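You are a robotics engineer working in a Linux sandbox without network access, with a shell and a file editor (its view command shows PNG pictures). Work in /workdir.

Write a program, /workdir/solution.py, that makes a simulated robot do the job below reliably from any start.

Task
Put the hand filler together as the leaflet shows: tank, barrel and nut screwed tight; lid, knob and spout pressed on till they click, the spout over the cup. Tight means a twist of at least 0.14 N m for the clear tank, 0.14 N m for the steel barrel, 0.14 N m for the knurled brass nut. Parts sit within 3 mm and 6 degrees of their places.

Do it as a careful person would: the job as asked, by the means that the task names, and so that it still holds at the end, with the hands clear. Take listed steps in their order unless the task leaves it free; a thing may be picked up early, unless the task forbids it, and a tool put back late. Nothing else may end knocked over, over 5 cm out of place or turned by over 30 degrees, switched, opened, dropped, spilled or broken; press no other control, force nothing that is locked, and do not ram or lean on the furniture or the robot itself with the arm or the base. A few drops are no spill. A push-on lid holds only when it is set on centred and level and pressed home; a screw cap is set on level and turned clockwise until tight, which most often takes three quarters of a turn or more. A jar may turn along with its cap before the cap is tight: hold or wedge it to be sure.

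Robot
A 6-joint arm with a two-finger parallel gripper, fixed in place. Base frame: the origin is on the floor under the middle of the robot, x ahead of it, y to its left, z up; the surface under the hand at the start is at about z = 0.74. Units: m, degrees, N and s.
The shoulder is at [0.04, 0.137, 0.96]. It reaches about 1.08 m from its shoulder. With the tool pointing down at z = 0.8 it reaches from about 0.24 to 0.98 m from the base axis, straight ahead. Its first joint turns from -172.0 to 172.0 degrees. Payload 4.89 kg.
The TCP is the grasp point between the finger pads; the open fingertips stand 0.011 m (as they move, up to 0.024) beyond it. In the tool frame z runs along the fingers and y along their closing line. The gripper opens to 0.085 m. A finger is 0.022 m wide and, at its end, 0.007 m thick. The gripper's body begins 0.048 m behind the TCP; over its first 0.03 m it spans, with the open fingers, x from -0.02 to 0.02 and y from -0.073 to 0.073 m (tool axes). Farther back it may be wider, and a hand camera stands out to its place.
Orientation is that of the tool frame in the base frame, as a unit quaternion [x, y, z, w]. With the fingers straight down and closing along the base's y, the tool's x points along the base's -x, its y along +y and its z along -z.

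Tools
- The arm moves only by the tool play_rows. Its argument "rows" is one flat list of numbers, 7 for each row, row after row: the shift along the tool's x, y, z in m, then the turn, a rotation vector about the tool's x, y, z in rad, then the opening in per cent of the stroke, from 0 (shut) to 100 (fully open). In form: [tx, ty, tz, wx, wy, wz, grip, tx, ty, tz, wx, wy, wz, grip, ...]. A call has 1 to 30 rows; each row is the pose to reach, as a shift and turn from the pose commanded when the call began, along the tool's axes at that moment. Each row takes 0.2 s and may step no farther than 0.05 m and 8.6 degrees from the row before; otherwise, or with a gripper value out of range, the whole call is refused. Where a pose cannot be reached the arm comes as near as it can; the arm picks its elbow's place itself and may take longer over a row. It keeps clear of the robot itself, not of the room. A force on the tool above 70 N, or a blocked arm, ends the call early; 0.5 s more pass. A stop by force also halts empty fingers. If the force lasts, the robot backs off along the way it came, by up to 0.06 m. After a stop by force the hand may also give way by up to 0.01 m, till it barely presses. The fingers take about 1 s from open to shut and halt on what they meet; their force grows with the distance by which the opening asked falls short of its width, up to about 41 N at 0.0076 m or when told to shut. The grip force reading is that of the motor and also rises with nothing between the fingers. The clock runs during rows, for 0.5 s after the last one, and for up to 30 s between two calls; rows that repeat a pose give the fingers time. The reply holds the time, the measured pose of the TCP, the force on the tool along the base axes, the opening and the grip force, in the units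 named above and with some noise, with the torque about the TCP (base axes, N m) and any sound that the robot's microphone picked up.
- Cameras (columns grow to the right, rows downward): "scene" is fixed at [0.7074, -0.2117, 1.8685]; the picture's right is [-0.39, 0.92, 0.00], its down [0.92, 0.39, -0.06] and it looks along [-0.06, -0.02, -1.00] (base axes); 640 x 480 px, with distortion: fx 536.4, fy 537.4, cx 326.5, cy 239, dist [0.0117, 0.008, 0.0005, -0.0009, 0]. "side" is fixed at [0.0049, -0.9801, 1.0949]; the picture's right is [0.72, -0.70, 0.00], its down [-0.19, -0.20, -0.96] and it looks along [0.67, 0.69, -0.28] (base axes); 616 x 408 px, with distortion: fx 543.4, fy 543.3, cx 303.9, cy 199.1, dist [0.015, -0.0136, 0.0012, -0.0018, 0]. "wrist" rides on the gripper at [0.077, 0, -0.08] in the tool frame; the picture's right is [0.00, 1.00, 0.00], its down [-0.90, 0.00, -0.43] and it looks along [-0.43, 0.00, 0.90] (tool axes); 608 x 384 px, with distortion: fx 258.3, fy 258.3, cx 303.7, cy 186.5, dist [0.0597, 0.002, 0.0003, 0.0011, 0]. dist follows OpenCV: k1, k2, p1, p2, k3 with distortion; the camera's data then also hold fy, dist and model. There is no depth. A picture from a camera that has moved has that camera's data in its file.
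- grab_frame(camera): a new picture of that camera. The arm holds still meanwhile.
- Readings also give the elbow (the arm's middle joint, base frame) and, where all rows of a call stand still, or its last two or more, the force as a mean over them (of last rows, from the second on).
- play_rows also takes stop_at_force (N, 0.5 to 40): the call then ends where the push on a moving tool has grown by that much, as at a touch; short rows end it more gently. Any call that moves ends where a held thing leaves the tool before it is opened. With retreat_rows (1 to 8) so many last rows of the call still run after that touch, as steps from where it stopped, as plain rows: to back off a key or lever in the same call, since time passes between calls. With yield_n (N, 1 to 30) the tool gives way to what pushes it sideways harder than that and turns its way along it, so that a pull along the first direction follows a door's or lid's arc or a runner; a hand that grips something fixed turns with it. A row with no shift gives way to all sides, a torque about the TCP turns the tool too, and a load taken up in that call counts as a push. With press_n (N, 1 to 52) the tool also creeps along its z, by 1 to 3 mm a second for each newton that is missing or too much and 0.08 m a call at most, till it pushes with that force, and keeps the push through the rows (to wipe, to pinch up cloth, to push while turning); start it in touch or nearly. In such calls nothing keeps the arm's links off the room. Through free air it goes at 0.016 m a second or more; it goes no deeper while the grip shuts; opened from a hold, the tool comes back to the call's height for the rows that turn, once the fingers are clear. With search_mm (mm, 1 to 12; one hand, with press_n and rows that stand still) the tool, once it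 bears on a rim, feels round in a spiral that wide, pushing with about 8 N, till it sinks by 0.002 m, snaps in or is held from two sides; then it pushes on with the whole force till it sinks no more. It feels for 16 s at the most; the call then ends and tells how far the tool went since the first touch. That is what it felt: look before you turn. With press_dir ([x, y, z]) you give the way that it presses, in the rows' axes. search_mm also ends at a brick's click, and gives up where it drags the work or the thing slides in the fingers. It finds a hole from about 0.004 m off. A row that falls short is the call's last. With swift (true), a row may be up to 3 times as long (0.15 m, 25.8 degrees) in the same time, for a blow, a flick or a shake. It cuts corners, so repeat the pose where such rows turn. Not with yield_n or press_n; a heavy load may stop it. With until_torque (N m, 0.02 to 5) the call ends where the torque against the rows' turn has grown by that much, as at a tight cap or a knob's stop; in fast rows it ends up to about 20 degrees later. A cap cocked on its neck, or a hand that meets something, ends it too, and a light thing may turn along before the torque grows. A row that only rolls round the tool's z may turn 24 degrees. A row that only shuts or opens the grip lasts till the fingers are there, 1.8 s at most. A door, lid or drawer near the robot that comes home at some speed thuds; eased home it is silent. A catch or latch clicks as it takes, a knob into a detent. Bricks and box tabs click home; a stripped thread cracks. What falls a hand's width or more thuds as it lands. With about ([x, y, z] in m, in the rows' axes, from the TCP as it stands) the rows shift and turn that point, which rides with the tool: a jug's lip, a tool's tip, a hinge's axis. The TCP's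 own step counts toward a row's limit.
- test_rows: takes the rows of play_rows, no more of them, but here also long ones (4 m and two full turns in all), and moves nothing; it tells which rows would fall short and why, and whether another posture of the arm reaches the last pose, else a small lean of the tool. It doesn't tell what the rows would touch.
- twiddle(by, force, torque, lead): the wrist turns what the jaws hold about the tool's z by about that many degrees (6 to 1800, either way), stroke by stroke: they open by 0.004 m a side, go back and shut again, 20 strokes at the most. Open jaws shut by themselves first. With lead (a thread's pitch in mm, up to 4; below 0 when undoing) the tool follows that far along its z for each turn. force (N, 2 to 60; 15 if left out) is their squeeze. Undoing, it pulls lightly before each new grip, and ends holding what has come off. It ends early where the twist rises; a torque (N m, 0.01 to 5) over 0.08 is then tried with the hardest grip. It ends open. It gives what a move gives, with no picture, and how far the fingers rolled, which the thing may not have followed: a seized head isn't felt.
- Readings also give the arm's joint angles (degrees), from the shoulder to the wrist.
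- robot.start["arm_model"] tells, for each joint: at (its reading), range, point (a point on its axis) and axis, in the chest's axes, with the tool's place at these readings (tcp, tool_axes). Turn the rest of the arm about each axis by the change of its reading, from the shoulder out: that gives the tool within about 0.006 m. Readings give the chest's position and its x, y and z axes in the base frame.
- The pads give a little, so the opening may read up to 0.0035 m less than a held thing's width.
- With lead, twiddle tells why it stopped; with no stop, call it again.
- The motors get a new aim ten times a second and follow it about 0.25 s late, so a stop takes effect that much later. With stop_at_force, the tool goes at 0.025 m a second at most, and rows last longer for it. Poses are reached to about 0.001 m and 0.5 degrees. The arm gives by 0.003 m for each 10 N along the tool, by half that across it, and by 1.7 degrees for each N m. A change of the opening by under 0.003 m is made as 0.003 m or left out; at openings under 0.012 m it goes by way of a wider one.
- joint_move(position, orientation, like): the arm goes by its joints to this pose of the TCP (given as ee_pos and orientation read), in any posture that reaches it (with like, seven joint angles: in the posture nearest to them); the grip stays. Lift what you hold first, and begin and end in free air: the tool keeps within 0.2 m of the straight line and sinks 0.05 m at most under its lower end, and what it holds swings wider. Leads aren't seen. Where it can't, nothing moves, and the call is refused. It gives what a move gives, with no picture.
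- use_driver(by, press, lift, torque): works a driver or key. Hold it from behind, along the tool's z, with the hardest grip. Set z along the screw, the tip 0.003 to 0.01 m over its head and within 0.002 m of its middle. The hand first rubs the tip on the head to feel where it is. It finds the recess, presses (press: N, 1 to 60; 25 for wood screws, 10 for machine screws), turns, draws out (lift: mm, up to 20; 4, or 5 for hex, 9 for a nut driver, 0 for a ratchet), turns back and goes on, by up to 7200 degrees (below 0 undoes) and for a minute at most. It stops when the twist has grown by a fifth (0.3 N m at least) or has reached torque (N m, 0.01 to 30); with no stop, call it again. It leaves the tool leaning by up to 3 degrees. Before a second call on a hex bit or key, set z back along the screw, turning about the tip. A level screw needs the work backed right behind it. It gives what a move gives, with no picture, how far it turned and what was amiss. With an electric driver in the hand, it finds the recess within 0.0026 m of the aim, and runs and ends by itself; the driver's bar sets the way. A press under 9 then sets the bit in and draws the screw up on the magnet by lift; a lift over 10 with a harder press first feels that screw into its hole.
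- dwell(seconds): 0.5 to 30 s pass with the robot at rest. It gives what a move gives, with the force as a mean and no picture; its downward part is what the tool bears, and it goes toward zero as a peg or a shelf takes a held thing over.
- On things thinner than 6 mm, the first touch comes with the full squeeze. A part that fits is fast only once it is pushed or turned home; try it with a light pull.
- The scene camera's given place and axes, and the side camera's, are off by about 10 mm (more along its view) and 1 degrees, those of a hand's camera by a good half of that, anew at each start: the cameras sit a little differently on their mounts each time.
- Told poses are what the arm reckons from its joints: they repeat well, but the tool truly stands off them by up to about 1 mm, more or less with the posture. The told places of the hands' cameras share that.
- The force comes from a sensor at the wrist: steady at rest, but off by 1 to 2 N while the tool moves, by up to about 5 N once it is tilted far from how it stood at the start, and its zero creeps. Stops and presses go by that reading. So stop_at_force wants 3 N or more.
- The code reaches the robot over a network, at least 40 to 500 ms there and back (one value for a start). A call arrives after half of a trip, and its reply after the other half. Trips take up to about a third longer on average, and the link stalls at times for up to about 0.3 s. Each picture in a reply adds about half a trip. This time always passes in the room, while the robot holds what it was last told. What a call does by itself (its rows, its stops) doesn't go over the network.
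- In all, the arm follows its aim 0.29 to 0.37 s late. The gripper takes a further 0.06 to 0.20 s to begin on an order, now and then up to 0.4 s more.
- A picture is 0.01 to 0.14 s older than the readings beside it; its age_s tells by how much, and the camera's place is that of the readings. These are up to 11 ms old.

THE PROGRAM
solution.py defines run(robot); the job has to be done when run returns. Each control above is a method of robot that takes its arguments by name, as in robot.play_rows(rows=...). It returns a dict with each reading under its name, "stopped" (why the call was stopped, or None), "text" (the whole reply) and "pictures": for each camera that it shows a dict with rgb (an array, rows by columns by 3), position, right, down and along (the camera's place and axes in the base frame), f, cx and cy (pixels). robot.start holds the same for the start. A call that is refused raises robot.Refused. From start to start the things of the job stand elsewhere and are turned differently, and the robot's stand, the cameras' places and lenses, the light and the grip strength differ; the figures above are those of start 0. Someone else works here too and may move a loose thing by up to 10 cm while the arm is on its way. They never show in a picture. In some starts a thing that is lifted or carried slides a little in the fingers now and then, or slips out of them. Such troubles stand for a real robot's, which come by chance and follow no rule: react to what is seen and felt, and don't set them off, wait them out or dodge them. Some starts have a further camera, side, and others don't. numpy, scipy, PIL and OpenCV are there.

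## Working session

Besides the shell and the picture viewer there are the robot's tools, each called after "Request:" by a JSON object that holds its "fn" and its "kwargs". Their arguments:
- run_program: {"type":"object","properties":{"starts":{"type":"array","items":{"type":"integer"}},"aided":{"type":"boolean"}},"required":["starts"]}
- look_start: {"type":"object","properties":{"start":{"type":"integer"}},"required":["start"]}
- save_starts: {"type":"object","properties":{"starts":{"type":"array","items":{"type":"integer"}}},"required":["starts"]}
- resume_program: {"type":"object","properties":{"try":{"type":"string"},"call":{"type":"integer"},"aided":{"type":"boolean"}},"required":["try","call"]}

Start 0 reads:
clock: 0.0
ee_pos: [0.5218, 0.2033, 1.0424]
orientation: [0.001, 1.0, 0.001, -0.001]
force: [0.0, 0.0, 0.0]
wrist_torque: [0.0, 0.0, 0.0]
finger_gap: 0.0851
grasp_force: 0.1
joint angles: [8.3, 1.0, 0.0, 103.8, 104.8, 89.9, 8.4]
elbow: [0.0659, 0.0079, 1.3851]
chest position: [0.0001, 0.0, 0.9598]
chest axes: [[1.0, -0.0004, 0.0], [0.0004, 1.0, 0.0], [0.0, 0.0, 1.0]]
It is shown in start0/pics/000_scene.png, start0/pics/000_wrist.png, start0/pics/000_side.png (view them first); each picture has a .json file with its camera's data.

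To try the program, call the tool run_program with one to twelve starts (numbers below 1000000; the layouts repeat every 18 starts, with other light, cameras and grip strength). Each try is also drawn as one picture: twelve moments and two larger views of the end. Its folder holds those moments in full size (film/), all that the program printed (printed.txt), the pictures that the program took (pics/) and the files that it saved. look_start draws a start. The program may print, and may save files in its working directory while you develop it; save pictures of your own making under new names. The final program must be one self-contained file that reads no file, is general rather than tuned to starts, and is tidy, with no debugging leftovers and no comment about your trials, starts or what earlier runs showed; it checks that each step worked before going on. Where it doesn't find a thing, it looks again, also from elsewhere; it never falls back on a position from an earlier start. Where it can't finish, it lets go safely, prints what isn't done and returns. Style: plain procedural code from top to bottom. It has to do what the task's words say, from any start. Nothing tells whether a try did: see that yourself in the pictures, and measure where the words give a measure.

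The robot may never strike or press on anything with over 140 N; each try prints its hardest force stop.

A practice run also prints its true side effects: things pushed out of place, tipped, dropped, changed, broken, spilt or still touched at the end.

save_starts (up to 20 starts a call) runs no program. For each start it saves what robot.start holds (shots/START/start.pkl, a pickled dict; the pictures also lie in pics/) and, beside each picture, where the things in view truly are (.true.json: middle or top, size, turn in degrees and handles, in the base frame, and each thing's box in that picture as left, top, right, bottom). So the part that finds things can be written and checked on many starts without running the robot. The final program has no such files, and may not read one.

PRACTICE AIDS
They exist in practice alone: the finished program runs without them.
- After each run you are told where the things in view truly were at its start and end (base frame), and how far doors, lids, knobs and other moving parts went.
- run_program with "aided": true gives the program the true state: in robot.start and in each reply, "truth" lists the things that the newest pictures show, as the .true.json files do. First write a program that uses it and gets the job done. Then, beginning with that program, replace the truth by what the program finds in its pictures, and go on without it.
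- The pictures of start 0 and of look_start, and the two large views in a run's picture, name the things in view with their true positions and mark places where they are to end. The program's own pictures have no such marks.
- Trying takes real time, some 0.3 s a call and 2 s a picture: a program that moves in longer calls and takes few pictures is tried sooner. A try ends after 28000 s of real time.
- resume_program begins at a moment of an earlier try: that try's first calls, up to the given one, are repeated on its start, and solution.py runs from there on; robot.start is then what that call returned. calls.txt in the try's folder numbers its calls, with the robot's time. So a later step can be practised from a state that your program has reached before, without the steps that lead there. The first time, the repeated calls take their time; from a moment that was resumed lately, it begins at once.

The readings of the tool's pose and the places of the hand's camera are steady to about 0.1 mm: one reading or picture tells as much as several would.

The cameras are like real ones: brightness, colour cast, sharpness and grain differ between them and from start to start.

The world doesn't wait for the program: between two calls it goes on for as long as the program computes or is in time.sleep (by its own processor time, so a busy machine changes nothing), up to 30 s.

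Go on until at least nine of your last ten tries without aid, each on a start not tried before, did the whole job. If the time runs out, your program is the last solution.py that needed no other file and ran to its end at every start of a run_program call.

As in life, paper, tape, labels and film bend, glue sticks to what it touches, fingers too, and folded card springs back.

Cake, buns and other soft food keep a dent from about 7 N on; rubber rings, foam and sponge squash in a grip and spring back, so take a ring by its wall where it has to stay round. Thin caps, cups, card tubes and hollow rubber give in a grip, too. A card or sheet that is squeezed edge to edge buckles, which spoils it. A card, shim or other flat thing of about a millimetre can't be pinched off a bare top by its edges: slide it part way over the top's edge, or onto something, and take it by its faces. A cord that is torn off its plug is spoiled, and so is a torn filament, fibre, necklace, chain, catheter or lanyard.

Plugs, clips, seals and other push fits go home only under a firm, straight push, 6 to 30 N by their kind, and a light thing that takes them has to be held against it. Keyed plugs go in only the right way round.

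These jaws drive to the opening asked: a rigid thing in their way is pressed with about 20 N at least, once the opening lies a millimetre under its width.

```bash
cd /workdir; ls -laR . | head -50; cat start0/pics/*.json; nproc; free -g; python3 -c "import cv2, scipy, numpy; print(cv2.__version__, scipy.__version__, numpy.__version__)"
```

```text
.:
total 16
drwxr-xr-x  4 agent agent 4096 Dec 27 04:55 .
drwxr-xr-x 22 root  root  4096 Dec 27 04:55 ..
drwxr-xr-x  2 agent agent 4096 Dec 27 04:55 pics
drwxr-xr-x  3 agent agent 4096 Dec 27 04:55 start0

./pics:
total 8
drwxr-xr-x 2 agent agent 4096 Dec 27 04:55 .
drwxr-xr-x 4 agent agent 4096 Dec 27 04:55 ..

./start0:
total 12
drwxr-xr-x 3 agent agent 4096 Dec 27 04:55 .
drwxr-xr-x 4 agent agent 4096 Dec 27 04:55 ..
drwxr-xr-x 2 agent agent 4096 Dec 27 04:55 pics

./start0/pics:
total 1064
drwxr-xr-x 2 agent agent   4096 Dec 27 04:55 .
drwxr-xr-x 3 agent agent   4096 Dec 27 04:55 ..
-rw-r--r-- 1 agent agent    276 Jan  1  1970 000_scene.json
-rw-r--r-- 1 agent agent 395035 Jan  1  1970 000_scene.png
-rw-r--r-- 1 agent agent    277 Jan  1  1970 000_side.json
-rw-r--r-- 1 agent agent 413336 Jan  1  1970 000_side.png
-rw-r--r-- 1 agent agent    270 Jan  1  1970 000_wrist.json
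-rw-r--r-- 1 agent agent 256744 Jan  1  1970 000_wrist.png
{"position": [0.7074, -0.2117, 1.8685], "right": [-0.3911, 0.9204, 0.0], "down": [0.9186, 0.3903, -0.0615], "along": [-0.0566, -0.0241, -0.9981], "f": 536.4, "cx": 326.5, "cy": 239.0, "fy": 537.4, "dist": [0.0117, 0.008, 0.0005, -0.0009, 0], "model": "radial", "age_s": 0.028}{"position": [0.0049, -0.9801, 1.0949], "right": [0.7159, -0.6982, 0.0], "down": [-0.1924, -0.1973, -0.9613], "along": [0.6712, 0.6882, -0.2755], "f": 543.4, "cx": 303.9, "cy": 199.1, "fy": 543.3, "dist": [0.015, -0.0136, 0.0012, -0.0018, 0], "model": "radial", "age_s": 0.038}{"position": [0.445, 0.2034, 1.1218], "right": [0.0022, 1.0, 0.0019], "down": [0.9032, -0.0028, 0.4293], "along": [0.4293, 0.0008, -0.9032], "f": 258.3, "cx": 303.7, "cy": 186.5, "fy": 258.3, "dist": [0.0597, 0.002, 0.0003, 0.0011, 0], "model": "radial", "age_s": 0.042}2
               total        used        free      shared  buff/cache   available
Mem:               3           0           3           0           0           3
Swap:              0           0           0
4.12.0 1.16.1 2.3.5
```

View /workdir/start0/pics/000_scene.png

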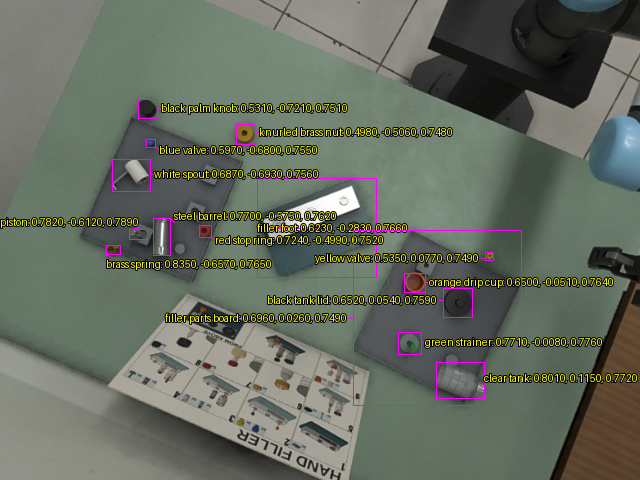

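View /workdir/start0/pics/000_wrist.png

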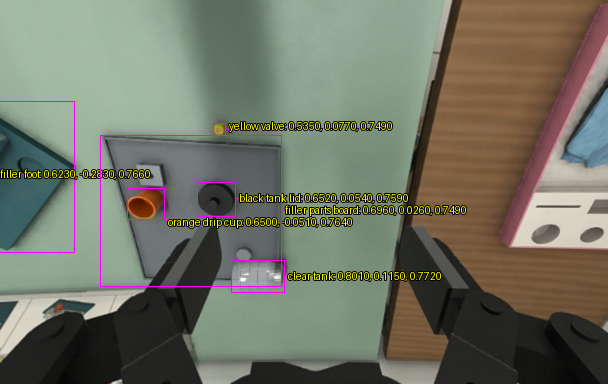

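View /workdir/start0/pics/000_side.png

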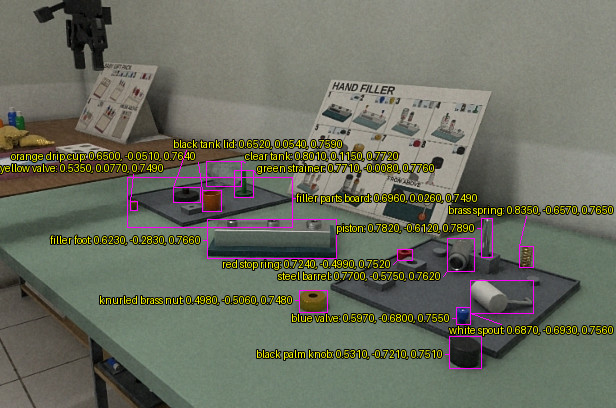

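Request:
{"fn": "save_starts", "kwargs": {"starts": [0,1,2,3,4,5,6,7,8,9,10,11,12,13,14,15,16,17]}}

```text
shots/0: start.pkl, pics/000_scene.true.json, pics/000_wrist.true.json, pics/000_side.true.json
shots/1: start.pkl, pics/000_scene.true.json, pics/000_wrist.true.json, pics/000_side.true.json
shots/2: start.pkl, pics/000_scene.true.json, pics/000_wrist.true.json, pics/000_side.true.json
shots/3: start.pkl, pics/000_scene.true.json, pics/000_wrist.true.json, pics/000_side.true.json
shots/4: start.pkl, pics/000_scene.true.json, pics/000_wrist.true.json, pics/000_side.true.json
shots/5: start.pkl, pics/000_scene.true.json, pics/000_wrist.true.json, pics/000_side.true.json
shots/6: start.pkl, pics/000_scene.true.json, pics/000_wrist.true.json, pics/000_side.true.json
shots/7: start.pkl, pics/000_scene.true.json, pics/000_wrist.true.json, pics/000_side.true.json
shots/8: start.pkl, pics/000_scene.true.json, pics/000_wrist.true.json, pics/000_side.true.json
shots/9: start.pkl, pics/000_scene.true.json, pics/000_wrist.true.json, pics/000_side.true.json
shots/10: start.pkl, pics/000_scene.true.json, pics/000_wrist.true.json, pics/000_side.true.json
shots/11: start.pkl, pics/000_scene.true.json, pics/000_wrist.true.json, pics/000_side.true.json
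shots/12: start.pkl, pics/000_scene.true.json, pics/000_wrist.true.json, pics/000_side.true.json
shots/13: start.pkl, pics/000_scene.true.json, pics/000_wrist.true.json, pics/000_side.true.json
shots/14: start.pkl, pics/000_scene.true.json, pics/000_wrist.true.json, pics/000_side.true.json
shots/15: start.pkl, pics/000_scene.true.json, pics/000_wrist.true.json, pics/000_side.true.json
shots/16: start.pkl, pics/000_scene.true.json, pics/000_wrist.true.json, pics/000_side.true.json
shots/17: start.pkl, pics/000_scene.true.json, pics/000_wrist.true.json, pics/000_side.true.json
```

```bash
cd /workdir; ls shots/0 shots/0/pics; cat shots/0/pics/000_scene.true.json; echo; python3 -c "
import pickle
s=pickle.load(open('shots/0/start.pkl','rb'))
for k,v in s.items():
    if k=='pictures':
        for c,p in v.items():
            print(c,{a:(b if a!='rgb' else b.shape) for a,b in p.items()})
    else: print(k,repr(v))
"; pip list 2>/dev/null; which gcc g++ cc
```

```text
shots/0:
pics
start.pkl

shots/0/pics:
000_scene.json
000_scene.png
000_scene.true.json
000_side.json
000_side.png
000_side.true.json
000_wrist.json
000_wrist.png
000_wrist.true.json
{"time_s": 0.0, "things": [{"name": "filler foot", "centre": [0.623, -0.283, 0.766], "size": [0.22, 0.14, 0.052], "yaw": 134.0, "tilt": 0, "foot_top_z": [0.74, 0.792], "box": [257, 178, 376, 277]}, {"name": "yellow valve", "centre": [0.535, 0.077, 0.749], "size": [0.015, 0.015, 0.019], "yaw": 102.0, "tilt": 0, "foot_top_z": [0.74, 0.759], "box": [485, 252, 493, 260]}, {"name": "blue valve", "centre": [0.597, -0.68, 0.755], "size": [0.015, 0.015, 0.019], "yaw": 59.0, "tilt": 0, "foot_top_z": [0.746, 0.765], "box": [146, 139, 155, 147]}, {"name": "green strainer", "centre": [0.771, -0.008, 0.776], "size": [0.045, 0.045, 0.06], "yaw":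 -118.0, "tilt": 0, "foot_top_z": [0.746, 0.805], "box": [398, 332, 421, 354]}, {"name": "brass spring", "centre": [0.835, -0.657, 0.765], "size": [0.017, 0.017, 0.03], "yaw": 125.0, "tilt": 0, "foot_top_z": [0.75, 0.78], "box": [106, 245, 120, 254]}, {"name": "piston", "centre": [0.782, -0.612, 0.789], "size": [0.018, 0.018, 0.082], "yaw": -89.0, "tilt": 0, "foot_top_z": [0.748, 0.83], "box": [129, 229, 147, 239]}, {"name": "red stop ring", "centre": [0.724, -0.499, 0.752], "size": [0.024, 0.024, 0.012], "yaw": 24.0, "tilt": 0, "foot_top_z": [0.746, 0.758], "box": [199, 225, 211, 237]}, {"name": "orange drip cup", "centre": [0.65, -0.051, 0.764], "size": [0.04, 0.04, 0.036], "yaw": -21.0, "tilt": 0, "foot_top_z": [0.746, 0.782], "box": [404, 273, 425, 292]}, {"name": "clear tank", "centre": [0.801, 0.115, 0.772], "size": [0.052, 0.052, 0.085], "yaw": 137.0, "tilt": 90, "foot_top_z": [0.746, 0.798], "box": [436, 362, 484, 398]}, {"name": "black tank lid", "centre": [0.652, 0.054, 0.759], "size": [0.059, 0.059, 0.026], "yaw": -176.0, "tilt": 0, "foot_top_z": [0.746, 0.772], "box": [443, 288, 472, 317]}, {"name": "steel barrel", "centre": [0.77, -0.575, 0.762], "size": [0.033, 0.033, 0.077], "yaw": -69.0, "tilt": 91, "foot_top_z": [0.738, 0.786], "box": [153, 218, 170, 255]}, {"name": "knurled brass nut", "centre": [0.498, -0.506, 0.748], "size": [0.038, 0.038, 0.016], "yaw": 86.0, "tilt": 0, "foot_top_z": [0.74, 0.756], "box": [236, 124, 255, 144]}, {"name": "black palm knob", "centre": [0.531, -0.721, 0.751], "size": [0.034, 0.034, 0.022], "yaw": 30.0, "tilt": 0, "foot_top_z": [0.74, 0.762], "box": [138, 99, 157, 118]}, {"name": "white spout", "centre": [0.687, -0.693, 0.756], "size": [0.03, 0.081, 0.045], "yaw": -31.0, "tilt": 90, "foot_top_z": [0.733, 0.778], "box": [112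, 159, 150, 191]}, {"name": "filler parts board", "centre": [0.696, 0.026, 0.749], "size": [0.26, 0.28, 0.018], "yaw": -93.0, "tilt": 0, "foot_top_z": [0.74, 0.758], "box": [353, 230, 521, 405]}]}
stopped None
text 'clock: 0.0\nee_pos: [0.5218, 0.2033, 1.0424]\norientation: [0.001, 1.0, 0.001, -0.001]\nforce: [0.0, 0.0, 0.0]\nwrist_torque: [0.0, 0.0, 0.0]\nfinger_gap: 0.0851\ngrasp_force: 0.1\njoint angles: [8.3, 1.0, 0.0, 103.8, 104.8, 89.9, 8.4]\nelbow: [0.0659, 0.0079, 1.3851]\nchest position: [0.0001, 0.0, 0.9598]\nchest axes: [[1.0, -0.0004, 0.0], [0.0004, 1.0, 0.0], [0.0, 0.0, 1.0]]'
clock 0.0
ee_pos [0.5218, 0.2033, 1.0424]
orientation [0.001, 1.0, 0.001, -0.001]
force [0.0, 0.0, 0.0]
wrist_torque [0.0, 0.0, 0.0]
finger_gap 0.0851
grasp_force 0.1
joint angles [8.3, 1.0, 0.0, 103.8, 104.8, 89.9, 8.4]
elbow [0.0659, 0.0079, 1.3851]
chest position [0.0001, 0.0, 0.9598]
chest axes [[1.0, -0.0004, 0.0], [0.0004, 1.0, 0.0], [0.0, 0.0, 1.0]]
scene {'position': array([ 0.7074, -0.2117,  1.8685]), 'right': array([-0.3911,  0.9204,  0.    ]), 'down': array([ 0.9186,  0.3903, -0.0615]), 'along': array([-0.0566, -0.0241, -0.9981]), 'f': 536.4, 'cx': 326.5, 'cy': 239.0, 'fy': 537.4, 'dist': array([ 0.0117,  0.008 ,  0.0005, -0.0009,  0.    ]), 'model': 'radial', 'age_s': 0.028, 'rgb': (480, 640, 3)}
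wrist {'position': array([0.445 , 0.2034, 1.1218]), 'right': array([0.0022, 1.    , 0.0019]), 'down': array([ 0.9032, -0.0028,  0.4293]), 'along': array([ 4.293e-01,  8.000e-04, -9.032e-01]), 'f': 258.3, 'cx': 303.7, 'cy': 186.5, 'fy': 258.3, 'dist': array([0.0597, 0.002 , 0.0003, 0.0011, 0.    ]), 'model': 'radial', 'age_s': 0.042, 'rgb': (384, 608, 3)}
side {'position': array([ 0.0049, -0.9801,  1.0949]), 'right': array([ 0.7159, -0.6982,  0.    ]), 'down': array([-0.1924, -0.1973, -0.9613]), 'along': array([ 0.6712,  0.6882, -0.2755]), 'f': 543.4, 'cx': 303.9, 'cy': 199.1, 'fy': 543.3, 'dist': array([ 0.015 , -0.0136,  0.0012, -0.0018,  0.    ]), 'model': 'radial', 'age_s': 0.038, 'rgb': (408, 616, 3)}
arm_model {'at': [8.32, 1.02, 0.0, 103.79, 104.76, 89.87, 8.42], 'range': [[-170.0, 170.0], [-95.0, 112.0], [0.0, 0.0], [2.0, 164.0], [-66.0, 273.0], [-170.0, 170.0], [-175.0, 175.0]], 'point': [[0.06, 0.0, 0.0], [0.04, 0.1365, 0.0], [0.04, 0.1365, 0.0], [0.0665, 0.008, 0.4249], [0.4415, 0.0629, 0.3247], [0.4231, 0.1885, 0.3247], [0.5219, 0.2032, 0.2247]], 'axis': [[0.0, 0.0, 1.0], [-0.1447, 0.9895, 0.0], [0.0, 0.0, 0.0], [-0.1447, 0.9895, 0.0], [0.1447, -0.9895, 0.0], [-0.9895, -0.1447, 0.0008], [-0.0011, 0.0021, -1.0]], 'slides': [False, False, False, False, False, False, False], 'tcp': [0.5218, 0.2035, 0.0826], 'tool_axes': [[-1.0, 0.0017, 0.0011], [0.0017, 1.0, 0.0021], [-0.0011, 0.0021, -1.0]]}which: no gcc in (/usr/local/sbin:/usr/local/bin:/usr/sbin:/usr/bin:/sbin:/bin)
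which: no g++ in (/usr/local/sbin:/usr/local/bin:/usr/sbin:/usr/bin:/sbin:/bin)
which: no cc in (/usr/local/sbin:/usr/local/bin:/usr/sbin:/usr/bin:/sbin:/bin)
```

```bash
cd /workdir; mkdir -p v; cat > mont.py <<'E'
import sys,cv2,numpy as np
def mont(files,out,cols=3,scale=1.0,labels=None):
    ims=[cv2.imread(f) if isinstance(f,str) else f for f in files]
    ims=[cv2.resize(i,None,fx=scale,fy=scale,interpolation=cv2.INTER_CUBIC if scale>1 else cv2.INTER_AREA) for i in ims]
    h=max(i.shape[0] for i in ims);w=max(i.shape[1] for i in ims)
    rows=(len(ims)+cols-1)//cols
    M=np.zeros((h*rows,w*cols,3),np.uint8)
    for k,i in enumerate(ims):
        i=i.copy()
        lab=labels[k] if labels else (files[k][-28:] if isinstance(files[k],str) else '')
        cv2.putText(i,lab,(3,12),0,0.4,(0,255,255),1)
        M[(k//cols)*h:(k//cols)*h+i.shape[0],(k%cols)*w:(k%cols)*w+i.shape[1]]=i
    cv2.imwrite(out,M)
if __name__=='__main__':
    mont(sys.argv[4:],sys.argv[1],int(sys.argv[2]),float(sys.argv[3]))
E
python3 mont.py v/a.png 3 1 shots/{0,1,2,3,4,5}/pics/000_scene.png
python3 mont.py v/b.png 3 1 shots/{6,7,8,9,10,11}/pics/000_scene.png
python3 mont.py v/c.png 3 1 shots/{12,13,14,15,16,17}/pics/000_scene.png
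python3 - <<'E'
import cv2
i=cv2.imread('shots/0/pics/000_side.png')
cv2.imwrite('v/d.png',cv2.resize(i[70:240,290:500],None,fx=6,fy=6,interpolation=cv2.INTER_CUBIC))
E
```

```text
(no output)
```

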